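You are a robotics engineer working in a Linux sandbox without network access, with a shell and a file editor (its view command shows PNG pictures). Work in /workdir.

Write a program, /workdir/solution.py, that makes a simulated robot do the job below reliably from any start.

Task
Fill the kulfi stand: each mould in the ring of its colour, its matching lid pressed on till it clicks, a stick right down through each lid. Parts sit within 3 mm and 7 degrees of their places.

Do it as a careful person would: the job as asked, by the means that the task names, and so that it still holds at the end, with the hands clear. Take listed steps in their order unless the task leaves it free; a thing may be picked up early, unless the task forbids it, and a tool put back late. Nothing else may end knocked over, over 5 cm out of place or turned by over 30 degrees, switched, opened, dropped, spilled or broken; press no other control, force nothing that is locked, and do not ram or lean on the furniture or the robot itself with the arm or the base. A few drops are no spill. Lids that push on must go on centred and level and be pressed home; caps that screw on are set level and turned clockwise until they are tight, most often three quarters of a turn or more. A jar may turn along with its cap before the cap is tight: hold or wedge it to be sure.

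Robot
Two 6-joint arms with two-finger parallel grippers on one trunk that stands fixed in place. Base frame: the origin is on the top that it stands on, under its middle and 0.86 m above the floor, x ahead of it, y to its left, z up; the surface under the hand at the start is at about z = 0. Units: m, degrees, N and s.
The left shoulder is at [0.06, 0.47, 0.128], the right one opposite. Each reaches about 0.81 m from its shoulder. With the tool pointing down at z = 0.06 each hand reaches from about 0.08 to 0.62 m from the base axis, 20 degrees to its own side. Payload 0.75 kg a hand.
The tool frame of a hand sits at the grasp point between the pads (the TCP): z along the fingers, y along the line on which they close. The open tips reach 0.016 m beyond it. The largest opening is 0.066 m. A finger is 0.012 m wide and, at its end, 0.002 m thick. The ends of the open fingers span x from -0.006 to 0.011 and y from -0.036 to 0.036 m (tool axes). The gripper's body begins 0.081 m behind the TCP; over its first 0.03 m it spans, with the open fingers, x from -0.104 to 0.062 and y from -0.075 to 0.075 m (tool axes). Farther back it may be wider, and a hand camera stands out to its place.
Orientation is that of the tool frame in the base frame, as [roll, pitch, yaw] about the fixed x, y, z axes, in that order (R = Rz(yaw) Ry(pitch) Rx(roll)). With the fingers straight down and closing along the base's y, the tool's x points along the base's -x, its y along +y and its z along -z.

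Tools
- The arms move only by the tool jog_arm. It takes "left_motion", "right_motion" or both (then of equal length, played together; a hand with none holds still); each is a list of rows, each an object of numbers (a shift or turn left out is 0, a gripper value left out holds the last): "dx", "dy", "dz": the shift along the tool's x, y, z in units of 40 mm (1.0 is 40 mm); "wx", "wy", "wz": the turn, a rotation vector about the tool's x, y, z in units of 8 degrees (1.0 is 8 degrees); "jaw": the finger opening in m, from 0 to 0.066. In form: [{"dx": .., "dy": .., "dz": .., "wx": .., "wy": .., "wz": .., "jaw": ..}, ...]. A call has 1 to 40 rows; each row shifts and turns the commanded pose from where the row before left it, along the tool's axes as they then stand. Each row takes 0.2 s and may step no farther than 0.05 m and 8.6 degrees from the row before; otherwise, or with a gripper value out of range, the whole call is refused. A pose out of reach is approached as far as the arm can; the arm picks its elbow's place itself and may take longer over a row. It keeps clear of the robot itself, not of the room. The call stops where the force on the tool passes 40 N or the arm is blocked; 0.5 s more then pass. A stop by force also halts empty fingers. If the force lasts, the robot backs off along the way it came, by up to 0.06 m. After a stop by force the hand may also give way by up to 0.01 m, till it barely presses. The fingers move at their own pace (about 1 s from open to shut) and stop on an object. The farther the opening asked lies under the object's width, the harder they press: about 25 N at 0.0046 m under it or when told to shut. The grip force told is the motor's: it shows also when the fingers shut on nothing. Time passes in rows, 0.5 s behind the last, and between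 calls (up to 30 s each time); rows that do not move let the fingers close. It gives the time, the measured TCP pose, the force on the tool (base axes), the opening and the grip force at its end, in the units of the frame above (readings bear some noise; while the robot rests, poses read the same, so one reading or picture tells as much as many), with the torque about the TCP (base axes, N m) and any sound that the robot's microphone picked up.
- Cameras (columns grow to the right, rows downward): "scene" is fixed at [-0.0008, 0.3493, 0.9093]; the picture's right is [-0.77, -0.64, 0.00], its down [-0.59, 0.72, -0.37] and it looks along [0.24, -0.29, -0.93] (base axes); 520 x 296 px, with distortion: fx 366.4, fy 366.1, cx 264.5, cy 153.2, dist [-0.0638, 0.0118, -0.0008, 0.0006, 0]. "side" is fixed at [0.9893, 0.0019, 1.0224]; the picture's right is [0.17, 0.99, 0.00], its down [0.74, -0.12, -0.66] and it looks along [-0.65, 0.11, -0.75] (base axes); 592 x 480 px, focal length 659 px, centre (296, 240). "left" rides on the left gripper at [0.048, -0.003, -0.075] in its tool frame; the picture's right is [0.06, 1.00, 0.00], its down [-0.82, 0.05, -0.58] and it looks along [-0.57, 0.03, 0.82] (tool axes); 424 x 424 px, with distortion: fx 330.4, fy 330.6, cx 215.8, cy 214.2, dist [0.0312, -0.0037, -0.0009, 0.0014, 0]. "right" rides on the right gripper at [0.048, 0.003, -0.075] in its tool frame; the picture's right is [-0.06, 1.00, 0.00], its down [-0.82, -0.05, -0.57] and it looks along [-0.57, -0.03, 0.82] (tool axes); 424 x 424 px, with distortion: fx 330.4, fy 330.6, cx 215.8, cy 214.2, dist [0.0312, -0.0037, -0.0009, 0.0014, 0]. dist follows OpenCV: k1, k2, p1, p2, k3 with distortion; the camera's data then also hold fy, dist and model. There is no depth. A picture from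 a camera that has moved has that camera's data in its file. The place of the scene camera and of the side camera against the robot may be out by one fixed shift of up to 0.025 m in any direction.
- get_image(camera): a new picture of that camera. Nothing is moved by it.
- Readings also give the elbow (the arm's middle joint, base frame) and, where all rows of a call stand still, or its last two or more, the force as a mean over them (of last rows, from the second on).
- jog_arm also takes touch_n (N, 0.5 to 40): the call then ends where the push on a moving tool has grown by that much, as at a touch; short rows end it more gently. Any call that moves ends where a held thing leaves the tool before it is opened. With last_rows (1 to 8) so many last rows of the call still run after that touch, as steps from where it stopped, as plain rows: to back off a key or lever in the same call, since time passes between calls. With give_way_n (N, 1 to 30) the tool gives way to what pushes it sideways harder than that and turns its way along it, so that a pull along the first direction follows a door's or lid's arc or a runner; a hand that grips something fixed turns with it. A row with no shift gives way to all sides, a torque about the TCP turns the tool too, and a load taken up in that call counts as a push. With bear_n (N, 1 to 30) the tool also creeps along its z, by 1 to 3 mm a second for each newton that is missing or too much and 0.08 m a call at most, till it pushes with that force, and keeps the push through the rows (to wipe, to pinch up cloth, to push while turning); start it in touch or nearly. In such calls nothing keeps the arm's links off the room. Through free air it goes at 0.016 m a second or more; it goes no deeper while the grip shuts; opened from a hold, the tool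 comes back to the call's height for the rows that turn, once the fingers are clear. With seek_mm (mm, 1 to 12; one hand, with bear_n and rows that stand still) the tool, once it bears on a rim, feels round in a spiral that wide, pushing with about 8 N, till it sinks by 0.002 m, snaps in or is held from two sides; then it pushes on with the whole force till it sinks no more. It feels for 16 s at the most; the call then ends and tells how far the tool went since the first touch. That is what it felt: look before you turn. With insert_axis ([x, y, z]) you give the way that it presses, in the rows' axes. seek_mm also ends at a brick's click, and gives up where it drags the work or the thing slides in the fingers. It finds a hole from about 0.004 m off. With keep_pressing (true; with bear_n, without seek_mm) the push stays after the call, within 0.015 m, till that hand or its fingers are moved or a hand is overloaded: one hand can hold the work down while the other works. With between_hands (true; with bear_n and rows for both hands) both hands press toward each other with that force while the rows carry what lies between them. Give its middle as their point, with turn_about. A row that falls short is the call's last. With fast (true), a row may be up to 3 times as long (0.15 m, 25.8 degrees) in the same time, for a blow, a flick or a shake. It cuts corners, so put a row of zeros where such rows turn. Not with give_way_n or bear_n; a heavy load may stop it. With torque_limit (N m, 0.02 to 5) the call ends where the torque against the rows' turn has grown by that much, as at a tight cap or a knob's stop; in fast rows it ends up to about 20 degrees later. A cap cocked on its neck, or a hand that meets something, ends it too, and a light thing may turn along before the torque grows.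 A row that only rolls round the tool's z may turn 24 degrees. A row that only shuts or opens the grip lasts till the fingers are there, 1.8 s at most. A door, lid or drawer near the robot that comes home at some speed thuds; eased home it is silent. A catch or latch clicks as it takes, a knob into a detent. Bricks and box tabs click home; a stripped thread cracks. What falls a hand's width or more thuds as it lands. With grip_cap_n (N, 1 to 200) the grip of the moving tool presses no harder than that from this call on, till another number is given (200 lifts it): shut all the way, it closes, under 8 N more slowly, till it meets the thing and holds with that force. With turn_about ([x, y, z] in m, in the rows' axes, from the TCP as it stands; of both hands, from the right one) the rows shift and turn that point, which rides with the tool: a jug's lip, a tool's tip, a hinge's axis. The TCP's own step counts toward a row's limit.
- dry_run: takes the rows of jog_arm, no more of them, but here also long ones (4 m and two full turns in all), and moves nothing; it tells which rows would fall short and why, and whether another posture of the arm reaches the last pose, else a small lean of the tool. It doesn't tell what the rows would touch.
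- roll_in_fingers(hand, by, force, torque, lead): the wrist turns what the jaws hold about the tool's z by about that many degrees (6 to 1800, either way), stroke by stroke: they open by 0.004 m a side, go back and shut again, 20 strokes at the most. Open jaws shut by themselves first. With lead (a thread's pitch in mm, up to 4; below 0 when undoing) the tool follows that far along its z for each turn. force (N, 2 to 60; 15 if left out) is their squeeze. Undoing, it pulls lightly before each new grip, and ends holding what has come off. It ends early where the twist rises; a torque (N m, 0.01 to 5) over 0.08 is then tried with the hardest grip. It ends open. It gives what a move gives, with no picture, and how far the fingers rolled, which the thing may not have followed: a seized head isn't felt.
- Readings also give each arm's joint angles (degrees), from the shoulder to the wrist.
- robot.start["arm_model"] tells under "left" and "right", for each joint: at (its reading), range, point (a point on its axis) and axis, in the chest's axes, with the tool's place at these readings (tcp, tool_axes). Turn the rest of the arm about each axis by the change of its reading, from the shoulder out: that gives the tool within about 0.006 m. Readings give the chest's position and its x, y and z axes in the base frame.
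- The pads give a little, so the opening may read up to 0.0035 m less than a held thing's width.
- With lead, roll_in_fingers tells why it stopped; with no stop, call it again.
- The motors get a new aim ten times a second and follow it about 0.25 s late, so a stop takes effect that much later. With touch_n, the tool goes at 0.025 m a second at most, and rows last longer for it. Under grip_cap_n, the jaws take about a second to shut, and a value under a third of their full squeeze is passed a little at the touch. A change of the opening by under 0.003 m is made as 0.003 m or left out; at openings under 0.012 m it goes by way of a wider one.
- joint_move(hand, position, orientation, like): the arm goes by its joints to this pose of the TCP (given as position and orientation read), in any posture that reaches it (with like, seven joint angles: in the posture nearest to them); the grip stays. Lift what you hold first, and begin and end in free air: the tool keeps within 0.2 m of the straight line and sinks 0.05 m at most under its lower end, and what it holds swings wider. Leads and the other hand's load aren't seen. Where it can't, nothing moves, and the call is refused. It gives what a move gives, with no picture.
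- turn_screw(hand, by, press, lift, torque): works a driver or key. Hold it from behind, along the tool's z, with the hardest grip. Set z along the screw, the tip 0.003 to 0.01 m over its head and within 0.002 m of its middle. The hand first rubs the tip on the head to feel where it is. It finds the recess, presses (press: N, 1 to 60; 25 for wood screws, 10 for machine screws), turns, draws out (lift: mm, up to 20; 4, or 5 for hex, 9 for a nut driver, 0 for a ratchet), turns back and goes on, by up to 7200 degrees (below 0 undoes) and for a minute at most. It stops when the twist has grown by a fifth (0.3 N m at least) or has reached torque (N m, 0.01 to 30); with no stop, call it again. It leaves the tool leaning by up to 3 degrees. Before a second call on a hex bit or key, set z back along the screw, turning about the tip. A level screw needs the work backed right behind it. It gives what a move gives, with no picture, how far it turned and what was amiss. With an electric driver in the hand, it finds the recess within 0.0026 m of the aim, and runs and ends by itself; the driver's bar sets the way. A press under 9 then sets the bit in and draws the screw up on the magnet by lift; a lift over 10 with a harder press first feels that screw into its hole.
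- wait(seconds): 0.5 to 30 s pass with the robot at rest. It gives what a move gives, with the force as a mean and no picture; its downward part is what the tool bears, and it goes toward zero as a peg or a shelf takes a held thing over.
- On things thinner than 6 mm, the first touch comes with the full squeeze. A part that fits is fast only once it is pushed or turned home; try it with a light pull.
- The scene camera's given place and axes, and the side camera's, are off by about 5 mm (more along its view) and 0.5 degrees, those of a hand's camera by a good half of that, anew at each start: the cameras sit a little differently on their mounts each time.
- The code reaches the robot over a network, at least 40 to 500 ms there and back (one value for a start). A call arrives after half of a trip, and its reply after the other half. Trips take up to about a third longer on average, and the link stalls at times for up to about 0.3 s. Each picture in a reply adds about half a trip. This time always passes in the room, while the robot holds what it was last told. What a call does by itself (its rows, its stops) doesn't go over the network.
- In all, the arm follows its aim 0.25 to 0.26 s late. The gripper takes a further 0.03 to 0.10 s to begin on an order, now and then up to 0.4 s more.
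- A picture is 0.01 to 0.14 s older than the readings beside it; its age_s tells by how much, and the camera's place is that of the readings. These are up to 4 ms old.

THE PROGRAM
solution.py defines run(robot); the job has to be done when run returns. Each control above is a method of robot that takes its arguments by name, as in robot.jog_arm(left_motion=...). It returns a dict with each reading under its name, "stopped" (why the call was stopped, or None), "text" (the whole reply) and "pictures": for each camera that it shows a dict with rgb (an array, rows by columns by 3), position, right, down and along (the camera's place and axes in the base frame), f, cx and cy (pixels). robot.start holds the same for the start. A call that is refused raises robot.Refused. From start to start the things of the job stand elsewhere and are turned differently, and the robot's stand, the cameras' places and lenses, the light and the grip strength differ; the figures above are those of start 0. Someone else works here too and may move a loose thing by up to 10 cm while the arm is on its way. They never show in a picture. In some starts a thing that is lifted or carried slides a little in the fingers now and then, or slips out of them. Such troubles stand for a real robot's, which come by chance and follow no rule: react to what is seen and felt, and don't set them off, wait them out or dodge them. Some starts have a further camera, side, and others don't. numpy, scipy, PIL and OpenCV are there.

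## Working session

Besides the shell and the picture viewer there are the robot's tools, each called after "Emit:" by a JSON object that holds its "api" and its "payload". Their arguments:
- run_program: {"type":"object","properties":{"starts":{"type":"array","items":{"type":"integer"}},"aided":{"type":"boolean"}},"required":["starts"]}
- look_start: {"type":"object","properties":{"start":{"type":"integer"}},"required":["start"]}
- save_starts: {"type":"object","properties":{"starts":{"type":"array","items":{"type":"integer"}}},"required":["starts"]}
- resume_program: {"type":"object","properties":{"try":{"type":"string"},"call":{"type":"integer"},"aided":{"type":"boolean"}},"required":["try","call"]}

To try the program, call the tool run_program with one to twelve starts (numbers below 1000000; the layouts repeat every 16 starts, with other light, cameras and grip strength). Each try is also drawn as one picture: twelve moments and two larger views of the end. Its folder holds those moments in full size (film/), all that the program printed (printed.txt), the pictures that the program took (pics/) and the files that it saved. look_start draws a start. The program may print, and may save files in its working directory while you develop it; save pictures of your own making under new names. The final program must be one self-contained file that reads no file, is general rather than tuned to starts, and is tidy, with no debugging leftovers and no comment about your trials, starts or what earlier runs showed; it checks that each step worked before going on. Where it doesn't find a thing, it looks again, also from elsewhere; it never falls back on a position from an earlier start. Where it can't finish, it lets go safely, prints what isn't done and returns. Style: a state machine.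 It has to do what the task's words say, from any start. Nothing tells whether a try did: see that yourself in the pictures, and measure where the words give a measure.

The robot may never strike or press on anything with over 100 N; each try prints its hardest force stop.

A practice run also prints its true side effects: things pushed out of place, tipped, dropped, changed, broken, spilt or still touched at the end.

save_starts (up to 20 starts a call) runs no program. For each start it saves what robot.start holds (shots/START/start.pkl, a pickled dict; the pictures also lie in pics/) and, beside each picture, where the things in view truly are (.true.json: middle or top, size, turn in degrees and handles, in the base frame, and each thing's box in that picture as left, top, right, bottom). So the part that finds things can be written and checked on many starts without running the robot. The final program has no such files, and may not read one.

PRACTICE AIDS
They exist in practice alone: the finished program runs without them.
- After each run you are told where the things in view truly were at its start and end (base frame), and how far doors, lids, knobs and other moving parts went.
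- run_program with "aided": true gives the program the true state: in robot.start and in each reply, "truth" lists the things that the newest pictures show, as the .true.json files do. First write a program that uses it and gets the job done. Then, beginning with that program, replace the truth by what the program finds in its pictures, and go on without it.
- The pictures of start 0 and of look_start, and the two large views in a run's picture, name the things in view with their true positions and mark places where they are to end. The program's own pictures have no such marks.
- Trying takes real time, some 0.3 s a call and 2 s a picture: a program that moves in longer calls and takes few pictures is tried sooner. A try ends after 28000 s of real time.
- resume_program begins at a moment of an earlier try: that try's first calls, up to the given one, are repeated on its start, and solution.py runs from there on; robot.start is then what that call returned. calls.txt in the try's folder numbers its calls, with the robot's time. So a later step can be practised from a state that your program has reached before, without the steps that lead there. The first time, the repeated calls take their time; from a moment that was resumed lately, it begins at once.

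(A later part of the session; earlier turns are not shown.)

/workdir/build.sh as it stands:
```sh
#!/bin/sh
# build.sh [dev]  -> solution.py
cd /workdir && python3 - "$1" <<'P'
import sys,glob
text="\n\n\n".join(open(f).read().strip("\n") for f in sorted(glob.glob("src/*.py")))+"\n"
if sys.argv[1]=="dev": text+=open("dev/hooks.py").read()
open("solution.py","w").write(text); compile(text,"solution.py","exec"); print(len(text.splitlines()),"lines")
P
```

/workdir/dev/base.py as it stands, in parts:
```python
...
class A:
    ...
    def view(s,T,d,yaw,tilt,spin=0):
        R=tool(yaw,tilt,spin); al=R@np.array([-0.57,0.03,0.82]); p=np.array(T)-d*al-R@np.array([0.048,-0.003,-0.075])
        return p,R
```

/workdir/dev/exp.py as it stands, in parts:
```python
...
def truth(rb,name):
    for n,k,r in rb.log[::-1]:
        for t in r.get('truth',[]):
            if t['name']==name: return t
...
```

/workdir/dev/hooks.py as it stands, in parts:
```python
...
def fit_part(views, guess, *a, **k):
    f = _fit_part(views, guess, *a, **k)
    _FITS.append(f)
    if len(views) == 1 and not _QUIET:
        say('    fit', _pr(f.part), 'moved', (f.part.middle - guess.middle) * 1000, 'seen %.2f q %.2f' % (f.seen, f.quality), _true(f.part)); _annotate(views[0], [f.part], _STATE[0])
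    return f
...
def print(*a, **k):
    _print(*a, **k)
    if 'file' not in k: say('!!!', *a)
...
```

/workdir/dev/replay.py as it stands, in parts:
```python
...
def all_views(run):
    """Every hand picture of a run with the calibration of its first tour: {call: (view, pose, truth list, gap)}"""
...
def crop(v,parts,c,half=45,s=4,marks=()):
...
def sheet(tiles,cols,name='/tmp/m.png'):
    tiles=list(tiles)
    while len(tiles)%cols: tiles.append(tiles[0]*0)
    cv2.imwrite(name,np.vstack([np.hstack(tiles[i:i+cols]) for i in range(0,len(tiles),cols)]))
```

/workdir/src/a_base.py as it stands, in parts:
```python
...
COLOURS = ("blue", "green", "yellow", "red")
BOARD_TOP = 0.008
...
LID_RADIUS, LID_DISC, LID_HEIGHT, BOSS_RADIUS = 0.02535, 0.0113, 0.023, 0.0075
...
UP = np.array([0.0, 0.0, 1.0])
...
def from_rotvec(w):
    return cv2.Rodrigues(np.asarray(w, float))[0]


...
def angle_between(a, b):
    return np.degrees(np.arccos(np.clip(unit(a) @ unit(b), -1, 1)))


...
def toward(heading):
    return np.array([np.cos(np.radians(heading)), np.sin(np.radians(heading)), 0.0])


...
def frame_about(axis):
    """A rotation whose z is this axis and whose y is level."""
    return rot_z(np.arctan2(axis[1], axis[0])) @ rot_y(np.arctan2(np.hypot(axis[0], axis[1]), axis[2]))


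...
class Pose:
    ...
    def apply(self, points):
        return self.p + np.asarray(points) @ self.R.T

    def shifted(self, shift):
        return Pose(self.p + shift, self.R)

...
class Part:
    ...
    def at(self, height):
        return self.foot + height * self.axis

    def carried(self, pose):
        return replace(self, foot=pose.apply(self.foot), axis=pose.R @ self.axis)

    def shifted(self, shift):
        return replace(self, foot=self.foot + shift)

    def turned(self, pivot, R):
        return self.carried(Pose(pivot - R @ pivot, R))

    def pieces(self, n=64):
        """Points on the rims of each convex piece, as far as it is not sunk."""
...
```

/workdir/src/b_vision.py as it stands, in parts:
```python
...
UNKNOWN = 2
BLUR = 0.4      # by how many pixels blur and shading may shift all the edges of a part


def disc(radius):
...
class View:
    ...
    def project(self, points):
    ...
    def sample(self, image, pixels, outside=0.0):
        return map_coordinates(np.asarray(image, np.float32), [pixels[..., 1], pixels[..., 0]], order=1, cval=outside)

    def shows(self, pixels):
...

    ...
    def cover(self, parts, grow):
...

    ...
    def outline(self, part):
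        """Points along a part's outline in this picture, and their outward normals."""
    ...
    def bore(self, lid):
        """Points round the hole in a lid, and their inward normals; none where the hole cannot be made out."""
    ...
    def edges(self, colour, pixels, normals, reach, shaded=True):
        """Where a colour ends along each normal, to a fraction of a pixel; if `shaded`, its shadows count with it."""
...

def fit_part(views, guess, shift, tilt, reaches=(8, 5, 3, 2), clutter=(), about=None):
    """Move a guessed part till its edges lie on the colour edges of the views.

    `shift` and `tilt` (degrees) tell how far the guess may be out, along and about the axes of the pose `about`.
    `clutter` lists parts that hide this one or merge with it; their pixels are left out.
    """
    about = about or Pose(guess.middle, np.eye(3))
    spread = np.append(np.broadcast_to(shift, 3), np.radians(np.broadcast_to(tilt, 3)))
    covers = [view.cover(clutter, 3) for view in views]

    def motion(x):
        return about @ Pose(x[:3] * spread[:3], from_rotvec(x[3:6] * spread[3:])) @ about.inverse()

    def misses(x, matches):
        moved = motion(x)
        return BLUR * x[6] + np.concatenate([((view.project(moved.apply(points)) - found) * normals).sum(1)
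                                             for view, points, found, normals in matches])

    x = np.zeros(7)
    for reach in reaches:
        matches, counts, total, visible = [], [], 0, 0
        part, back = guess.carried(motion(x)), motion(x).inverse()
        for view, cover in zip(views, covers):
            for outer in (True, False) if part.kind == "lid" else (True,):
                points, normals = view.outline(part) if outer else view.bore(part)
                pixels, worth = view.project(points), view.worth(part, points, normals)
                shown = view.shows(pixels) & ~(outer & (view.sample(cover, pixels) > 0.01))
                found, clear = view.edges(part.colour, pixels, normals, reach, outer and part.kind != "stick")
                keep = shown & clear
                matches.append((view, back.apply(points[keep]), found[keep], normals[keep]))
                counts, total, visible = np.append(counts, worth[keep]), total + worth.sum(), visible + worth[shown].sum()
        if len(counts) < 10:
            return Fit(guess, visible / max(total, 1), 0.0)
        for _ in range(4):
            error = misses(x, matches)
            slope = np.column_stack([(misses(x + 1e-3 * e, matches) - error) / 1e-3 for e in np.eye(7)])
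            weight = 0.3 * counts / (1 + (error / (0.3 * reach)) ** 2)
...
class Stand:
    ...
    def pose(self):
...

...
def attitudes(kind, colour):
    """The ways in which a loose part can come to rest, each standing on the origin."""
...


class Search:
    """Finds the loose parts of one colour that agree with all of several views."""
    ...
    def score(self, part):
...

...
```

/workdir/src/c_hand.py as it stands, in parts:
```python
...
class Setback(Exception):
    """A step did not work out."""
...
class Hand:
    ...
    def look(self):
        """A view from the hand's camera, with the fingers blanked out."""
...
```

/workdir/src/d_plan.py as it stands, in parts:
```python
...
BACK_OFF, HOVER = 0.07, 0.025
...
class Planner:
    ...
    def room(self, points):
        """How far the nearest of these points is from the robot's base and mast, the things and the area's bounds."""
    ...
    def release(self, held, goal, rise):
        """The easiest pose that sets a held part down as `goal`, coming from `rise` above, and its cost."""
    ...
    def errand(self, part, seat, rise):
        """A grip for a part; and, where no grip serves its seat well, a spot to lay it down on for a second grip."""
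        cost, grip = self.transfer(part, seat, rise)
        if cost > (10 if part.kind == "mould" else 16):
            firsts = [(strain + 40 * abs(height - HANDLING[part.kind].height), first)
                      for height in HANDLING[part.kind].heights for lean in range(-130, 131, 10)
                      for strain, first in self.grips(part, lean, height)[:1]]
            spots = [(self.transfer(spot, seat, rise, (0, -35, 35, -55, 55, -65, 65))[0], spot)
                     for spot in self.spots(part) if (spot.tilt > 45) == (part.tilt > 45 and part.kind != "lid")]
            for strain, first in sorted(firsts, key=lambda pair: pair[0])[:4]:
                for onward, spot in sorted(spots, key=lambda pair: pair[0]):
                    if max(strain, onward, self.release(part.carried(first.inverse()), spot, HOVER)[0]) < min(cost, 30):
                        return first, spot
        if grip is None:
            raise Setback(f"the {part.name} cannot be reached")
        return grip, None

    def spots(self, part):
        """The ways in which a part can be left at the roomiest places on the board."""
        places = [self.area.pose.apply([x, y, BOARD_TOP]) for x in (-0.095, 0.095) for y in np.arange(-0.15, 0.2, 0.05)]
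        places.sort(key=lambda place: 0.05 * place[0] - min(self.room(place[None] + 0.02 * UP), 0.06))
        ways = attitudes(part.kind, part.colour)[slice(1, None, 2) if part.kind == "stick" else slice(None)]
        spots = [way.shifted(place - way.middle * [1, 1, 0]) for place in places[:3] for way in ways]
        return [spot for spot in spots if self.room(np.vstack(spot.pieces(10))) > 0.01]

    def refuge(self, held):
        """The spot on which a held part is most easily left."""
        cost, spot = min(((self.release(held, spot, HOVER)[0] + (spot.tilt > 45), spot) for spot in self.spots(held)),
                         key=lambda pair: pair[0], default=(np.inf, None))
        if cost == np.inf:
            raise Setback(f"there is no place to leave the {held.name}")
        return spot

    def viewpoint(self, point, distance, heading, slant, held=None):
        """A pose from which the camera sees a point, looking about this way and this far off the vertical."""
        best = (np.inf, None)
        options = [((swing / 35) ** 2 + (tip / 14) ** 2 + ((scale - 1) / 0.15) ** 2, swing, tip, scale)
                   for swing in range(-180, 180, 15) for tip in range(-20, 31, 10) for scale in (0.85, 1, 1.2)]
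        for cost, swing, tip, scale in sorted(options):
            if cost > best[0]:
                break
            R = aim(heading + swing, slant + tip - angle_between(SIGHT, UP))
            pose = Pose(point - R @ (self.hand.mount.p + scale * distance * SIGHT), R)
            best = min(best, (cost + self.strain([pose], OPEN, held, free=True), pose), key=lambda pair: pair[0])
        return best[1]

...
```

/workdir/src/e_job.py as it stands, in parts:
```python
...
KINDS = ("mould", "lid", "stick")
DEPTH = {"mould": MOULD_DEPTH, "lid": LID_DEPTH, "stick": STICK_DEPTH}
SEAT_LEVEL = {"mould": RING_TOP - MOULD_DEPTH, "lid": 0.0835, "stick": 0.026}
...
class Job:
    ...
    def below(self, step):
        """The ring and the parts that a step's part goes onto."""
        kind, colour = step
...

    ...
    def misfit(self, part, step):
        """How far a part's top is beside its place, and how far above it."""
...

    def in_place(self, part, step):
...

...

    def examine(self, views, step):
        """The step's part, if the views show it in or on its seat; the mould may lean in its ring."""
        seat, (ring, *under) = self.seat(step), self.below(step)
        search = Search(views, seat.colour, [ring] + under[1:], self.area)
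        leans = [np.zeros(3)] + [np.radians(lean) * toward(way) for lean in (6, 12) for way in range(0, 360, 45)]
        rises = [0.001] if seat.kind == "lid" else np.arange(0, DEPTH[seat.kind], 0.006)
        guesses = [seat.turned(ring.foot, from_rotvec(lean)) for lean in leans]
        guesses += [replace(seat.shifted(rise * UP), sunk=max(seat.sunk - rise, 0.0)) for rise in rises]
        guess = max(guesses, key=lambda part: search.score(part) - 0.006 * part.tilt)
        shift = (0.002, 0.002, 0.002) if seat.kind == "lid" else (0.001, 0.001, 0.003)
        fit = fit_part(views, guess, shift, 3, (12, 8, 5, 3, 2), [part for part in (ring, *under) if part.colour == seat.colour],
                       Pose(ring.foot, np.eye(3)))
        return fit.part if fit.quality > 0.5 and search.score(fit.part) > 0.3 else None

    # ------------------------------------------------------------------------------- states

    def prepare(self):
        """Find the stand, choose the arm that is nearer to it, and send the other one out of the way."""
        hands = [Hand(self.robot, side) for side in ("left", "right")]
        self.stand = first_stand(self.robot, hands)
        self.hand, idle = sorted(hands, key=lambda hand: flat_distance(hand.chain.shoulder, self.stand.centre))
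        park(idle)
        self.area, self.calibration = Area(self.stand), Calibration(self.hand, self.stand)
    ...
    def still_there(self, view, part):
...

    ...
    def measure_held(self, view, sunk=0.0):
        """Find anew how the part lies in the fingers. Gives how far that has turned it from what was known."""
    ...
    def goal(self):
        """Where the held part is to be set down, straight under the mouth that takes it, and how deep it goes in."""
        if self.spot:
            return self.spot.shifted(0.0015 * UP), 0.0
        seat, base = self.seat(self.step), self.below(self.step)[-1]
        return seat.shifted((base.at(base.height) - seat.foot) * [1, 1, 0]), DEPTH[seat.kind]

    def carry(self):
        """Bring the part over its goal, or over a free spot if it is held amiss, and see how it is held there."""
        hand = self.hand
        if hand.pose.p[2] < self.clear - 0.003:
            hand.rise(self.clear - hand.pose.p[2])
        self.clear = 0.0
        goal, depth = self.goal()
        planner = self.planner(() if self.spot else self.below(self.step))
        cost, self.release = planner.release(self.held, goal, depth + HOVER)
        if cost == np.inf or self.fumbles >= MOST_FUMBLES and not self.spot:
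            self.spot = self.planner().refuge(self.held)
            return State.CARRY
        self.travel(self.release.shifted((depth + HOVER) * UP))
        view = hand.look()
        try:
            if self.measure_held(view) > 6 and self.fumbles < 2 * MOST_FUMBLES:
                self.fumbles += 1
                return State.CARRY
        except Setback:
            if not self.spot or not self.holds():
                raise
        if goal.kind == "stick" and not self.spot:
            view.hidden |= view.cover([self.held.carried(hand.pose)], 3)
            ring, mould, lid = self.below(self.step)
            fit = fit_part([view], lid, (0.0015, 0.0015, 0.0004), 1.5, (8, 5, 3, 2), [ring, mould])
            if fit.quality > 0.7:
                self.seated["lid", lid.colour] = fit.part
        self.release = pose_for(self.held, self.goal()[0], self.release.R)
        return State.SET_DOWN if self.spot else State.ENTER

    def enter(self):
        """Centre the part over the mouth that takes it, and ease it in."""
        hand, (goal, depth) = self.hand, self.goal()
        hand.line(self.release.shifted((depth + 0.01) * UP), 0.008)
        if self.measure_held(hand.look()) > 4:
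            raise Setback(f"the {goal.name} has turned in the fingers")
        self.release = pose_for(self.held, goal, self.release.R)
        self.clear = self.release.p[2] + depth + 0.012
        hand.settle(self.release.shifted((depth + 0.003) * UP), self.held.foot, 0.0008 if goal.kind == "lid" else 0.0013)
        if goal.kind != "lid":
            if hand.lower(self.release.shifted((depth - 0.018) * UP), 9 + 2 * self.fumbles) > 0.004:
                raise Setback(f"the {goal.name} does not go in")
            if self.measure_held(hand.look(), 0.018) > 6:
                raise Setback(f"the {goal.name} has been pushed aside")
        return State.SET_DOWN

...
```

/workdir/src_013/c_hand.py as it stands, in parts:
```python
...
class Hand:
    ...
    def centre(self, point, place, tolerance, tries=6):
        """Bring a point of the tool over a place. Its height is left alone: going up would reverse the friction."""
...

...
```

```bash
cd /workdir && for k in mould lid stick; do echo $k; grep -h -A3 "CHECK ('$k" runs/017_start*/log.txt | grep " fit " | sed 's/.*moved/moved/' | cut -c1-90 | tr -s ' ' | paste - - | head -16; done; grep -c SURVEY runs/017_start*/log.txt
```

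```text
mould
moved [-0.5 -0.4 -0.1] seen 0.50 q 1.00 | err [ 0.5 -0.4 -0.1] tilt 0/0	moved [-0.5 -0.3 0.4] seen 0.50 q 1.00 | err [ 0.5 -0.3 0.4] tilt 0/0
moved [ 0.3 -0.1 0. ] seen 0.50 q 1.00 | err [-0.7 -0.2 0. ] tilt 1/0	moved [ 0.7 0.2 -0. ] seen 0.50 q 1.00 | err [ 0.7 0.2 -0. ] tilt 0/0
moved [-0.4 0.3 0.1] seen 0.50 q 1.00 | err [0.6 0.3 0.1] tilt 1/0	moved [-0.1 0.2 0.4] seen 0.51 q 0.97 | err [ 0.9 -0.8 0.4] tilt 1/0
moved [ 0.4 0.4 -0.3] seen 0.50 q 0.95 | err [ 0.3 -0.6 -0.3] tilt 1/0	moved [-0.3 -0.1 -0.4] seen 0.50 q 1.00 | err [-0.3 -0.1 -0.4] tilt 1/0
moved [-0.3 0.2 -0.3] seen 0.49 q 1.00 | err [ 0.7 0.2 -0.3] tilt 1/0	moved [-0. -0. 0.3] seen 0.50 q 1.00 | err [-0. -0. 0.3] tilt 0/0
moved [ 0.3 0.2 -0.4] seen 0.50 q 1.00 | err [ 0.3 0.2 -0.4] tilt 1/0	moved [-0.2 0.1 -0.5] seen 0.49 q 1.00 | err [ 0.8 0.1 -0.5] tilt 1/0
moved [ 0.3 0.3 -0.7] seen 0.50 q 1.00 | err [ 1.3 -0.7 -0.7] tilt 1/0	moved [ 0. 0.4 -0.5] seen 0.50 q 1.00 | err [ 1. -0.7 -0.5] tilt 1/0
moved [-0.2 -0.1 1.2] seen 0.51 q 1.00 | err [ 0.8 -0.1 1.2] tilt 1/0	moved [0.2 0.4 0.2] seen 0.50 q 1.00 | err [-0.8 -0.6 0.2] tilt 0/0
lid
moved [ 1. -0.5 0.2] seen 0.67 q 0.98 | err [ 1. -0.5 0.2] tilt 1/0	moved [-1.9 1.7 0.3] seen 0.66 q 1.00 | err [ 1.1 -0.2 0.1] tilt 2/0
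moved [-0.2 -0.8 0.9] seen 0.68 q 0.95 | err [-0.2 0.2 0.9] tilt 1/0	moved [-2.2 2.1 1.4] seen 0.67 q 0.92 | err [0.8 0.2 1.2] tilt 1/0
moved [ 0.8 0.2 -0. ] seen 0.67 q 1.00 | err [ 0.8 -0.8 -0. ] tilt 0/0	moved [ 1. -0.4 -0.7] seen 0.67 q 0.99 | err [ 1. -0.4 0.3] tilt 0/0
moved [-0.6 -0.3 0.2] seen 0.67 q 0.98 | err [ 0.4 -0.3 0.2] tilt 0/0	moved [-0.6 -0.5 -0.7] seen 0.66 q 0.98 | err [0.4 0.5 0.3] tilt 0/0
moved [-0.3 -0.1 0.4] seen 0.67 q 1.00 | err [ 0.7 -0.2 0.4] tilt 0/0	moved [ 0. -0.7 -0.4] seen 0.67 q 1.00 | err [0. 0.3 0.6] tilt 0/0
moved [-0.9 -0.6 1.2] seen 0.68 q 0.97 | err [-0.9 0.4 1.2] tilt 1/0	moved [-0.8 -0.6 0.3] seen 0.67 q 0.98 | err [-0.8 0.4 1.3] tilt 0/0
moved [ 0.9 -0.3 0.2] seen 0.67 q 0.97 | err [ 0.9 -0.3 0.2] tilt 1/0	moved [ 1. -0.6 -0.4] seen 0.67 q 0.98 | err [ 1. -0.6 -0.4] tilt 1/0
moved [ 0. 1. -0.5] seen 0.67 q 0.97 | err [-0. 0. -0.5] tilt 0/0	moved [-0.2 0.2 -0.4] seen 0.66 q 0.96 | err [-0.3 -0.8 -0.4] tilt 0/0
moved [0.4 0.8 0.5] seen 0.67 q 1.00 | err [ 0.4 -0.2 0.5] tilt 0/0	moved [ 0.4 0.4 -0.4] seen 0.67 q 1.00 | err [0.4 0.4 0.6] tilt 0/0
moved [-0.3 0. 0.7] seen 0.67 q 1.00 | err [-0.3 0. 0.7] tilt 0/0	moved [-0.6 0.3 0.1] seen 0.67 q 0.99 | err [-0.6 0.3 1.1] tilt 0/0
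moved [ 0.6 0.2 -0.2] seen 0.67 q 0.99 | err [ 0.6 0.2 -0.2] tilt 0/0	moved [ 0.7 0.3 -1. ] seen 0.67 q 0.98 | err [0.7 0.3 0. ] tilt 0/0
moved [-0.1 0.5 0.4] seen 0.66 q 0.96 | err [0.9 0.5 0.4] tilt 0/0	moved [-0.4 0.4 -0.7] seen 0.66 q 0.97 | err [0.6 0.4 0.3] tilt 0/0
moved [-0.6 -0.6 1. ] seen 0.67 q 1.00 | err [ 0.4 -0.6 1. ] tilt 1/0	moved [-0.4 -0.9 0. ] seen 0.68 q 1.00 | err [-0.4 0.1 1. ] tilt 1/0
moved [-1. 0.6 0.8] seen 0.67 q 1.00 | err [ 0. -0.4 0.8] tilt 0/0	moved [-1. 0.7 0.8] seen 0.66 q 0.97 | err [0. 0.7 0.8] tilt 0/0
moved [-0.2 0.6 0.9] seen 0.66 q 0.95 | err [-0.2 -0.4 -0.1] tilt 1/0	moved [-0.1 0.3 -0.2] seen 0.66 q 0.98 | err [-0.1 0.3 -0.2] tilt 1/0
moved [-1. 3.7 1.5] seen 0.67 q 0.96 | err [-0. -0.5 0.3] tilt 0/0	moved [-0.6 -0.7 -0.3] seen 0.67 q 0.97 | err [-0.6 0.3 0.7] tilt 0/0
stick
moved [ 1.2 0.4 -2. ] seen 1.00 q 1.00 | err [1.2 1.4 4. ] tilt 2/0	moved [ 0.4 -0.3 0.1] seen 1.00 q 1.00 | err [ 0.4 -0.3 0.1] tilt 1/0
moved [-0.7 0.7 -1.6] seen 1.00 q 1.00 | err [-0.7 1.7 4.4] tilt 1/0	moved [ 0.2 -0.4 -0.3] seen 1.00 q 1.00 | err [ 0.2 -0.4 -0.3] tilt 1/0
moved [-0.1 -0.3 0.3] seen 1.00 q 1.00 | err [-0.1 0.7 0.3] tilt 0/0	moved [-0.3 -0.4 0.2] seen 1.00 q 0.98 | err [ 0.7 -0.5 0.2] tilt 1/0
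moved [-0.1 -0.1 0.5] seen 1.00 q 1.00 | err [-0. 0.9 0.5] tilt 1/0	moved [ 0.1 -0.2 -0.6] seen 1.00 q 1.00 | err [ 0.1 -0.2 -0.6] tilt 0/0
moved [ 0.1 -0.1 -0.1] seen 1.00 q 1.00 | err [-0.9 -0.1 -0.1] tilt 0/0	moved [ 0. -0.4 -0.2] seen 1.00 q 1.00 | err [ 0. 0.6 -0.2] tilt 1/0
moved [ 0.1 0.1 -0. ] seen 1.00 q 1.00 | err [ 0.1 1.1 -0. ] tilt 0/0	moved [ 0.2 -0.4 -0.5] seen 1.00 q 1.00 | err [ 0.2 0.6 -0.5] tilt 1/0
moved [ 1. 0. -1.7] seen 1.00 q 1.00 | err [1.1 1. 4.3] tilt 1/0	moved [ 0.3 0.3 -2.1] seen 1.00 q 1.00 | err [1.3 0.3 3.9] tilt 1/0
moved [-0.2 0.1 -0.1] seen 1.00 q 1.00 | err [-0.2 0.1 -0.1] tilt 0/0	moved [ 0. -0.6 -0.3] seen 1.00 q 1.00 | err [ 0. 0.4 -0.3] tilt 1/0
runs/017_start0/log.txt:15
runs/017_start1/log.txt:5
runs/017_start4/log.txt:2
runs/017_start7/log.txt:6
```

```bash
cd /workdir && python3 - <<'E'
import re
p='src/e_job.py'; s=open(p).read()
old=s[s.index("    def examine(self, views, step):"):s.index("    # ------------------------------------------------------------------------------- states")]
new='''    def examine(self, views, step):
        """The step's part, if the views show it in or on its seat; the mould may lean in its ring."""
        seat, ring = self.seat(step), self.stand.ring(step[1])
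        clutter = [part for part in self.below(step) if part.colour == seat.colour]
        search = Search(views, seat.colour, clutter[:1], self.area)
        leans = [np.zeros(3)] + [np.radians(lean) * toward(way) for lean in (6, 12) for way in range(0, 360, 45)]
        rises = [0.001] if seat.kind == "lid" else np.arange(0, DEPTH[seat.kind], 0.006)
        guesses = [seat.turned(ring.foot, from_rotvec(lean)) for lean in leans]
        guesses += [replace(seat.shifted(rise * UP), sunk=max(seat.sunk - rise, 0.0)) for rise in rises]
        guess = max(guesses, key=lambda part: search.score(part) - 0.006 * part.tilt)
        shift = (0.002, 0.002, 0.002) if seat.kind == "lid" else (0.001, 0.001, 0.003)
        fit = fit_part(views, guess, shift, 3, (12, 8, 5, 3, 2), clutter, Pose(ring.foot, np.eye(3)))
        return fit.part if fit.quality > 0.5 and search.score(fit.part) > 0.3 else None

'''
s=s.replace(old,new); open(p,'w').write(s)
E
cat > dev/t_exam.py <<'E'
"""examine() on the CHECK and SURVEY views of logged runs, against the truth."""
from replay import *
import re
def cases(run):
    J,V,log=all_views(run); lines=open(f'/workdir/runs/{run}/log.txt').read().splitlines(); out=[]
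    for l in lines:
        m=re.match(r" *(\d+) +\d+ (CHECK|SURVEY) (?:\('(\w+)', '(\w+)'\))?",l)
        if m:
            ns=[n for n in V if n>int(m[1])][:1 if m[2]=='CHECK' else 9]
            if ns: out.append((m[2],(m[3],m[4]),[V[n] for n in ns]))
    return J,out
def truth_at(J,views,step,y0):
    kind,c=step; name={'mould':f'{c} kulfi mould','lid':f'{c} mould lid','stick':'kulfi stick'}[kind]
    ideal=np.array([.32,y0+J.stand.slots[c]*.068,{'mould':.055,'lid':.095,'stick':.08}[kind]])
    ts=[t for v in views for t in v.truth.values() if t['name']==name and np.linalg.norm(t['centre']-ideal)<.03]
    return (np.array(ts[-1]['centre'])-ideal,ts[-1]['tilt']) if ts else None
if __name__=='__main__':
  stats={}
  for run in sys.argv[1:]:
    J,cs=cases(run); y0=round(J.stand.centre[1]*20)/20
    J.seated={(k,c):J.seat((k,c)) for k in KINDS for c in COLOURS}
    for what,step,views in cs:
        for c in (COLOURS if what=='SURVEY' else [step[1]]):
            ts=[truth_at(J,views,(k,c),y0) for k in KINDS]
            top=max([i for i in range(3) if ts[i]],default=-1)
            for i in range(max(top-(what=='SURVEY'),0),min(top+2,3)):
                st=(KINDS[i],c); p=J.examine(views,st); t=ts[i]
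                key=(what,KINDS[i],'covered' if i<top else 'there' if t else 'absent',p is not None and (J.in_place(p,st) or 'amiss'))
                stats[key]=stats.get(key,0)+1
                if (p is None)!=(t is None) or (p is not None and not J.in_place(p,st)): print(run,views[0].n,key,c,t,None if p is None else (np.round(np.multiply(J.misfit(p,st),1000),1),round(p.tilt)))
  for k in sorted(stats,key=str): print(k,stats[k])
E
cd dev && (python3 t_exam.py 017_start0 017_start4 > /tmp/a.txt & python3 t_exam.py 017_start1 017_start7 > /tmp/b.txt; wait); cut -c1-200 /tmp/a.txt | tail -50; cut -c1-200 /tmp/b.txt | tail -40
```

```text
017_start0 456 ('SURVEY', 'mould', 'covered', 'amiss') blue (array([-0., -0.,  0.]), 0) (array([2.5, 9.5]), 3)
017_start0 456 ('SURVEY', 'mould', 'covered', 'amiss') green (array([0., 0., 0.]), 0) (array([1.6, 9.1]), 2)
017_start0 456 ('SURVEY', 'mould', 'covered', False) yellow (array([ 0., -0.,  0.]), 0) None
017_start0 516 ('CHECK', 'stick', 'there', 'amiss') green (array([ 0., -0.,  0.]), 0) (array([2.2, 4.4]), 1)
017_start0 518 ('SURVEY', 'mould', 'covered', 'amiss') blue (array([-0., -0.,  0.]), 0) (array([ 2.9, 12.1]), 3)
017_start0 577 ('SURVEY', 'mould', 'covered', 'amiss') blue (array([-0., -0.,  0.]), 0) (array([4. , 5.1]), 5)
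017_start0 577 ('SURVEY', 'lid', 'covered', 'amiss') green (array([0.01, 0.01, 0.  ]), 16) (array([15.1,  0.3]), 14)
017_start0 577 ('SURVEY', 'stick', 'there', 'amiss') green (array([0.01, 0.01, 0.  ]), 16) (array([24., -1.]), 17)
017_start0 622 ('SURVEY', 'mould', 'covered', 'amiss') green (array([0., 0., 0.]), 0) (array([1. , 8.7]), 1)
017_start0 643 ('SURVEY', 'mould', 'covered', False) green (array([0., 0., 0.]), 0) None
017_start0 664 ('SURVEY', 'mould', 'covered', 'amiss') green (array([0., 0., 0.]), 0) (array([4.6, 5.1]), 5)
017_start0 685 ('SURVEY', 'mould', 'covered', 'amiss') green (array([0., 0., 0.]), 0) (array([0.4, 8.7]), 1)
017_start0 706 ('SURVEY', 'mould', 'covered', False) green (array([0., 0., 0.]), 0) None
017_start0 727 ('SURVEY', 'mould', 'covered', 'amiss') green (array([0., 0., 0.]), 0) (array([4.5, 5. ]), 5)
017_start0 748 ('SURVEY', 'mould', 'covered', 'amiss') green (array([0., 0., 0.]), 0) (array([0.6, 8.6]), 1)
('CHECK', 'lid', 'absent', False) 8
('CHECK', 'lid', 'there', np.True_) 16
('CHECK', 'mould', 'there', np.True_) 8
('CHECK', 'stick', 'absent', False) 16
('CHECK', 'stick', 'there', 'amiss') 1
('CHECK', 'stick', 'there', np.True_) 7
('SURVEY', 'lid', 'absent', False) 5
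('SURVEY', 'lid', 'covered', 'amiss') 1
('SURVEY', 'lid', 'covered', np.True_) 31
('SURVEY', 'lid', 'there', np.True_) 12
('SURVEY', 'mould', 'absent', False) 19
('SURVEY', 'mould', 'covered', 'amiss') 9
('SURVEY', 'mould', 'covered', False) 3
('SURVEY', 'mould', 'there', np.True_) 5
('SURVEY', 'stick', 'absent', False) 12
('SURVEY', 'stick', 'there', 'amiss') 1
('SURVEY', 'stick', 'there', np.True_) 31
017_start7 357 ('CHECK', 'stick', 'there', 'amiss') red (array([ 0., -0.,  0.]), 0) (array([2.3, 4.2]), 1)
017_start7 360 ('SURVEY', 'mould', 'covered', 'amiss') blue (array([ 0., -0.,  0.]), 0) (array([ 2.4, 11.6]), 2)
017_start7 360 ('SURVEY', 'mould', 'covered', False) green (array([0., 0., 0.]), 0) None
017_start7 360 ('SURVEY', 'mould', 'covered', 'amiss') yellow (array([-0.,  0.,  0.]), 0) (array([2.3, 7.6]), 3)
017_start7 402 ('SURVEY', 'mould', 'covered', 'amiss') blue (array([ 0., -0.,  0.]), 0) (array([4.1, 5.6]), 5)
017_start7 402 ('SURVEY', 'mould', 'covered', 'amiss') green (array([0., 0., 0.]), 0) (array([1.8, 5.7]), 3)
('CHECK', 'lid', 'absent', False) 8
('CHECK', 'lid', 'there', np.True_) 16
('CHECK', 'mould', 'there', np.True_) 8
('CHECK', 'stick', 'absent', False) 16
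('CHECK', 'stick', 'there', 'amiss') 1
('CHECK', 'stick', 'there', np.True_) 7
('SURVEY', 'lid', 'absent', False) 8
('SURVEY', 'lid', 'covered', np.True_) 15
('SURVEY', 'lid', 'there', np.True_) 5
('SURVEY', 'mould', 'absent', False) 16
('SURVEY', 'mould', 'covered', 'amiss') 4
('SURVEY', 'mould', 'covered', False) 1
('SURVEY', 'mould', 'there', np.True_) 8
('SURVEY', 'stick', 'absent', False) 5
('SURVEY', 'stick', 'there', np.True_) 15
```

```bash
cd /workdir/dev && cat > t1.py <<'E'
from t_exam import *
tiles=[]
for run in ('017_start0','017_start7'):
    J,cs=cases(run); J.seated={(k,c):J.seat((k,c)) for k in KINDS for c in COLOURS}
    for what,step,views in cs:
        if what=='CHECK' and step[0]=='stick':
            v=views[0]; seat=J.seat(step); p=J.examine(views,step)
            s=Search(views,'wood',[],J.area)
            print(v.n,[round(s.score(replace(seat.shifted(r*UP),sunk=seat.sunk-r)),2) for r in (0,.002,.004,.006,.012)],np.round(np.multiply(J.misfit(p,step),1000),1), round(angle_between(v.camera.p-seat.at(.1),UP)))
            tiles.append(crop(v,[(p,(255,255,255)),(seat,(255,0,255))],seat.at(.094),36,5))
sheet(tiles,4)
E
python3 t1.py
```

```text
454 [0.53, 0.59, 0.53, 0.46, 0.33] [1.5 0.3] 38
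494 [0.58, 0.57, 0.49, 0.45, 0.31] [1.5 0.1] 38
516 [0.48, 0.59, 0.58, 0.54, 0.4] [2.2 4.4] 38
617 [0.59, 0.61, 0.51, 0.4, 0.29] [ 1.3 -0.3] 38
357 [0.45, 0.6, 0.58, 0.52, 0.38] [2.3 4.2] 39
399 [0.54, 0.62, 0.52, 0.46, 0.32] [2.  0.3] 39
440 [0.61, 0.59, 0.53, 0.45, 0.31] [ 0.3 -0.1] 38
462 [0.46, 0.47, 0.46, 0.42, 0.34] [ 1.5 -0.3] 39
```

View /tmp/m.png

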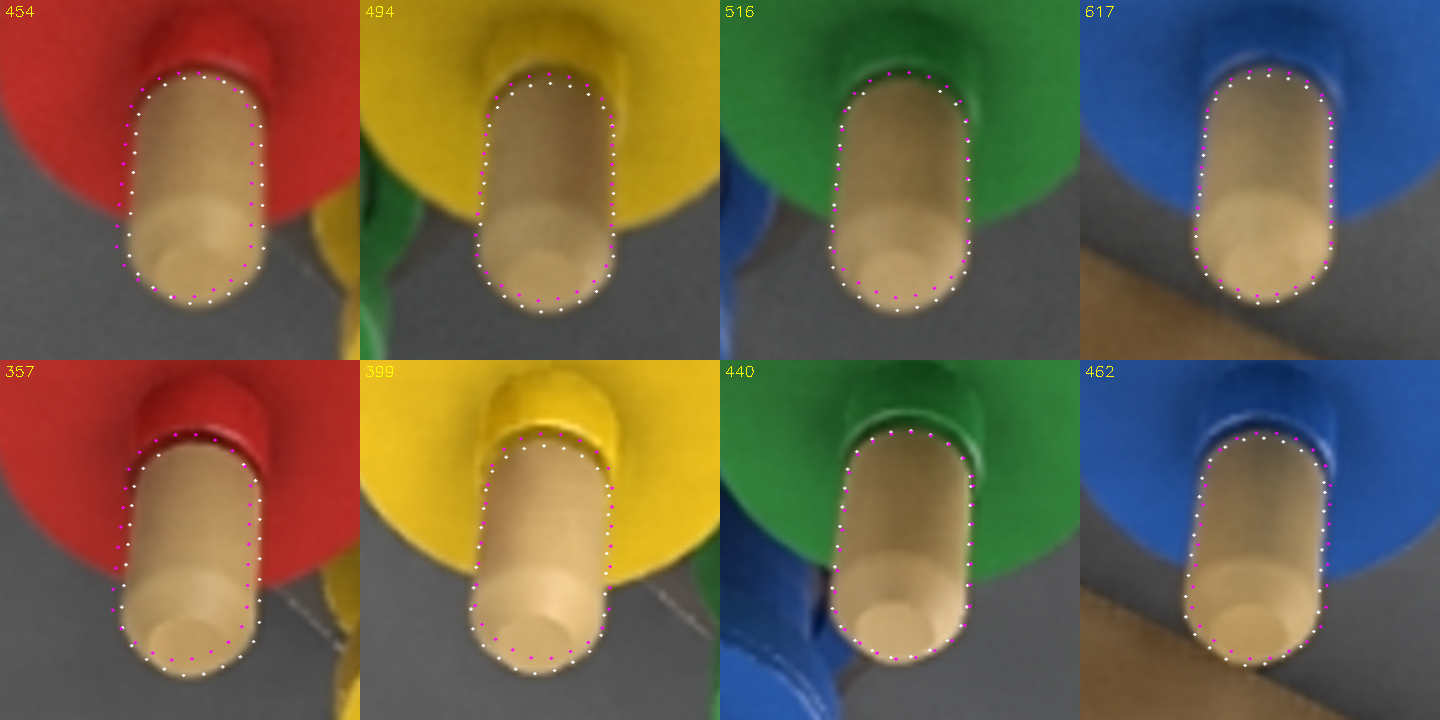

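```bash
cd /workdir && python3 - <<'E'
p='src/e_job.py'; s=open(p).read()
old=s[s.index("    def examine(self, views, step):"):s.index("    # ------------------------------------------------------------------------------- states")]
new='''    def examine(self, views, step):
        """The step's part, if the views show it in or on its seat; the mould may lean in its ring."""
        seat, ring = self.seat(step), self.stand.ring(step[1])
        if seat.kind == "stick":
            if (lid := self.examine(views, ("lid", ring.colour))) is None:
                return None
            seat = replace(seat, foot=lid.at(SEAT_LEVEL["stick"] - SEAT_LEVEL["lid"]), axis=lid.axis)
            pivot, leans, beside, tilt, clutter = lid.at(LID_HEIGHT), (), 0.0004, 1, []
        else:
            pivot, leans, beside, tilt = ring.foot, (6, 12), 0.002 if seat.kind == "lid" else 0.001, 3
            clutter = self.below(step)
        rises = [0.001] if seat.kind == "lid" else np.arange(0, DEPTH[seat.kind], 0.006)
        guesses = [replace(seat.shifted(rise * seat.axis), sunk=max(seat.sunk - rise, 0.0)) for rise in rises]
        guesses += [seat.turned(pivot, from_rotvec(np.radians(lean) * toward(way)))
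                    for lean in leans for way in range(0, 360, 45)]
        search = Search(views, seat.colour, clutter[:1], self.area)
        guess = max(guesses, key=lambda part: search.score(part) - 0.006 * part.tilt)
        fit = fit_part(views, guess, (beside, beside, 0.002 if seat.kind == "lid" else 0.003), tilt, WIDE_REACHES,
                       clutter, Pose(pivot, frame_about(seat.axis)))
        return fit.part if fit.quality > 0.5 and search.score(fit.part) > 0.3 else None

'''
s=s.replace(old,new)
s=s.replace('''            if self.measure_held(hand.look(), 0.018) > 6:
                raise Setback(f"the {goal.name} has been pushed aside")
''','''            view, entered = hand.look(), replace(self.held, sunk=0.018).carried(hand.pose)
            if self.measure_held(view, 0.018) > 6 if goal.kind == "stick" else not self.still_there(view, entered):
                raise Setback(f"the {goal.name} has been pushed aside")
''')
s=s.replace("return self.spot.shifted(0.0015 * UP), 0.0","return self.spot, 0.0")
s=s.replace("(12, 8, 5, 3, 2)","WIDE_REACHES")
open(p,'w').write(s)
p='src/b_vision.py'; s=open(p).read()
s=s.replace("(12, 8, 5, 3, 2)","WIDE_REACHES").replace("reaches=(8, 5, 3, 2)","reaches=NEAR_REACHES")
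s=s.replace("BLUR = 0.4      # by how many pixels blur and shading may shift all the edges of a part\n","BLUR = 0.4      # by how many pixels blur and shading may shift all the edges of a part\nNEAR_REACHES, WIDE_REACHES = (8, 5, 3, 2), (12, 8, 5, 3, 2)     # how many pixels away edges are sought, round by round\n")
open(p,'w').write(s)
p='src/e_job.py'; s=open(p).read()
s=s.replace("(8, 5, 3, 2), [ring, mould]","NEAR_REACHES, [ring, mould]"); open(p,'w').write(s)
p='src/d_plan.py'; s=open(p).read()
old=s[s.index("    def spots(self, part):"):s.index("    def viewpoint(")]
new='''    def spots(self, part):
        """The ways in which a part can be left just over the roomiest places on the board."""
        places = [self.area.pose.apply([x, y, BOARD_TOP + 0.0015])
                  for x in (-0.095, 0.095) for y in np.arange(-0.15, 0.2, 0.05)]
        places.sort(key=lambda place: 0.05 * place[0] - min(self.room(place[None] + 0.02 * UP), 0.06))
        ways = attitudes(part.kind, part.colour)[::2 if part.kind == "stick" else 1]
        spots = [way.shifted(place - way.middle * [1, 1, 0]) for place in places[:3] for way in ways]
        return [spot for spot in spots if self.room(np.vstack(spot.pieces(10))) > 0.01]

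    def refuge(self, held):
        """The spot on which a held part is most easily left. A stick is stood on its point only as a last resort."""
        def cost(spot):
            return self.release(held, spot, HOVER)[0] + (1 if spot.tilt > 45 else 30 * (spot.kind == "stick"))

        spot = min(self.spots(held), key=cost, default=None)
        if spot is None or cost(spot) == np.inf:
            raise Setback(f"there is no place to leave the {held.name}")
        return spot

'''
s=s.replace(old,new)
s=s.replace('''if (spot.tilt > 45) == (part.tilt > 45 and part.kind != "lid")]''','''if (spot.tilt > 45) == (part.tilt > 45 and part.kind != "lid")
                     and (spot.tilt > 45 or part.kind != "stick")]''')
open(p,'w').write(s)
E
grep -n "spots = \[(self" -A3 src/d_plan.py; cd dev && (python3 t_exam.py 017_start0 017_start4 > /tmp/a.txt & python3 t_exam.py 017_start1 017_start7 > /tmp/b.txt; wait); grep -v "mould', 'covered" /tmp/a.txt /tmp/b.txt | cut -c1-200
```

```text
162:            spots = [(self.transfer(spot, seat, rise, (0, -35, 35, -55, 55, -65, 65))[0], spot)
163-                     for spot in self.spots(part) if (spot.tilt > 45) == (part.tilt > 45 and part.kind != "lid")
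164-                     and (spot.tilt > 45 or part.kind != "stick")]
165-            for strain, first in sorted(firsts, key=lambda pair: pair[0])[:4]:
/tmp/a.txt:017_start0 516 ('CHECK', 'stick', 'there', 'amiss') green (array([ 0., -0.,  0.]), 0) (array([1.5, 3.6]), 2)
/tmp/a.txt:017_start0 577 ('SURVEY', 'lid', 'covered', 'amiss') green (array([0.01, 0.01, 0.  ]), 16) (array([15.1,  0.3]), 14)
/tmp/a.txt:017_start0 577 ('SURVEY', 'stick', 'there', 'amiss') green (array([0.01, 0.01, 0.  ]), 16) (array([23.7,  0. ]), 16)
/tmp/a.txt:017_start4 291 ('CHECK', 'stick', 'there', 'amiss') green (array([ 0., -0.,  0.]), 0) (array([2.9, 3.8]), 2)
/tmp/a.txt:('CHECK', 'lid', 'absent', False) 8
/tmp/a.txt:('CHECK', 'lid', 'there', np.True_) 16
/tmp/a.txt:('CHECK', 'mould', 'there', np.True_) 8
/tmp/a.txt:('CHECK', 'stick', 'absent', False) 16
/tmp/a.txt:('CHECK', 'stick', 'there', 'amiss') 2
/tmp/a.txt:('CHECK', 'stick', 'there', np.True_) 6
/tmp/a.txt:('SURVEY', 'lid', 'absent', False) 5
/tmp/a.txt:('SURVEY', 'lid', 'covered', 'amiss') 1
/tmp/a.txt:('SURVEY', 'lid', 'covered', np.True_) 31
/tmp/a.txt:('SURVEY', 'lid', 'there', np.True_) 12
/tmp/a.txt:('SURVEY', 'mould', 'absent', False) 19
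/tmp/a.txt:('SURVEY', 'mould', 'there', np.True_) 5
/tmp/a.txt:('SURVEY', 'stick', 'absent', False) 12
/tmp/a.txt:('SURVEY', 'stick', 'there', 'amiss') 1
/tmp/a.txt:('SURVEY', 'stick', 'there', np.True_) 31
/tmp/b.txt:017_start1 429 ('CHECK', 'stick', 'there', 'amiss') green (array([ 0., -0.,  0.]), 0) (array([2.4, 3.9]), 2)
/tmp/b.txt:017_start1 451 ('CHECK', 'stick', 'there', 'amiss') blue (array([0., 0., 0.]), 0) (array([2.9, 3.4]), 2)
/tmp/b.txt:017_start7 440 ('CHECK', 'stick', 'there', 'amiss') green (array([0., 0., 0.]), 0) (array([3.3, 3.7]), 2)
/tmp/b.txt:('CHECK', 'lid', 'absent', False) 8
/tmp/b.txt:('CHECK', 'lid', 'there', np.True_) 16
/tmp/b.txt:('CHECK', 'mould', 'there', np.True_) 8
/tmp/b.txt:('CHECK', 'stick', 'absent', False) 16
/tmp/b.txt:('CHECK', 'stick', 'there', 'amiss') 3
/tmp/b.txt:('CHECK', 'stick', 'there', np.True_) 5
/tmp/b.txt:('SURVEY', 'lid', 'absent', False) 8
/tmp/b.txt:('SURVEY', 'lid', 'covered', np.True_) 15
/tmp/b.txt:('SURVEY', 'lid', 'there', np.True_) 5
/tmp/b.txt:('SURVEY', 'mould', 'absent', False) 16
/tmp/b.txt:('SURVEY', 'mould', 'there', np.True_) 8
/tmp/b.txt:('SURVEY', 'stick', 'absent', False) 5
/tmp/b.txt:('SURVEY', 'stick', 'there', np.True_) 15
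```

```bash
cd /workdir && python3 - <<'E'
p='src/b_vision.py'; s=open(p).read()
s=s.replace('''    covers = [view.cover(clutter, 3) for view in views]
''','''    sticks = [part for part in clutter if part.kind == "stick"]
    covers = [{"outline": view.cover(clutter, 3), "bore": view.cover(sticks, 3)} for view in views]
''')
s=s.replace('''            for outer in (True, False) if part.kind == "lid" else (True,):
                points, normals = view.outline(part) if outer else view.bore(part)
                pixels, worth = view.project(points), view.worth(part, points, normals)
                shown = view.shows(pixels) & ~(outer & (view.sample(cover, pixels) > 0.01))
                found, clear = view.edges(part.colour, pixels, normals, reach, outer and part.kind != "stick")
''','''            for edge in ("outline", "bore") if part.kind == "lid" else ("outline",):
                points, normals = view.outline(part) if edge == "outline" else view.bore(part)
                pixels, worth = view.project(points), view.worth(part, points, normals)
                shown = view.shows(pixels) & (view.sample(cover[edge], pixels) < 0.01)
                found, clear = view.edges(part.colour, pixels, normals, reach, edge == "outline" and part.kind != "stick")
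''')
open(p,'w').write(s)
p='src/e_job.py'; s=open(p).read()
s=s.replace("def examine(self, views, step):","def examine(self, views, step, over=()):")
s=s.replace('self.examine(views, ("lid", ring.colour))','self.examine(views, ("lid", ring.colour), [seat])')
s=s.replace("            clutter = self.below(step)\n","            clutter = [*self.below(step), *over]\n")
s=s.replace('''            view.hidden |= view.cover([self.held.carried(hand.pose)], 3)
            ring, mould, lid = self.below(self.step)
            fit = fit_part([view], lid, (0.0015, 0.0015, 0.0004), 1.5, NEAR_REACHES, [ring, mould])
''','''            *under, lid = self.below(self.step)
            fit = fit_part([view], lid, (0.0015, 0.0015, 0.0004), 1.5, NEAR_REACHES, [*under, self.held.carried(hand.pose)])
''')
open(p,'w').write(s)
E
cd dev; sed -i 's/^                if (p is None)!=/                if what=="CHECK" and i==2 and p: print("   ",np.round(np.multiply(J.misfit(p,st),1000),1),round(p.tilt,1),end="")\n                if (p is None)!=/' t_exam.py; sed -i 's/for what,step,views in cs:/for what,step,views in [c for c in cs if not os.environ.get("ONLY") or c[0]==os.environ["ONLY"]]:/; s/^import re/import re, os/' t_exam.py;  ONLY=CHECK python3 t_exam.py 017_start0 017_start4 017_start1 017_start7
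```

```text
    [1.3 0.6] 0.5    [0.6 1.2] 0.6    [0.6 0.9] 0.4    [0.1 1.2] 0.0    [0.3 0.6] 0.1    [0.7 0.3] 0.4    [0.3 0.5] 0.4    [0.4 0.5] 0.4    [0.9 0.5] 0.2    [1.6 2.1] 0.3    [0.6 0.5] 0.5    [0.9 1.1] 0.2    [1.5 1. ] 0.5    [0.9 1.4] 0.7    [0.6 0.4] 0.5    [0.7 0.8] 0.3('CHECK', 'lid', 'absent', False) 16
('CHECK', 'lid', 'there', np.True_) 32
('CHECK', 'mould', 'there', np.True_) 16
('CHECK', 'stick', 'absent', False) 32
('CHECK', 'stick', 'there', np.True_) 16
```

```bash
cd /workdir && ./build.sh dev && cat > dev/ov.sh <<'E'
#!/bin/sh
# ov.sh RUN : one line per start with the number of surveys, and the setbacks
cd /workdir; for d in $(ls -d runs/$1_* | sort -t t -k3 -n); do echo "$d surveys $(grep -c SURVEY $d/log.txt) presses $(grep -c PRESS $d/log.txt) approaches $(grep -c APPROACH $d/log.txt) thuds $(grep -c thud $d/log.txt)"; grep -E '!!!|thud|still False|left the tool' $d/log.txt | grep -v "is filled" | cut -c1-150 | head -${2:-8}; done
E
chmod +x dev/ov.sh
```

```text
1633 lines
```

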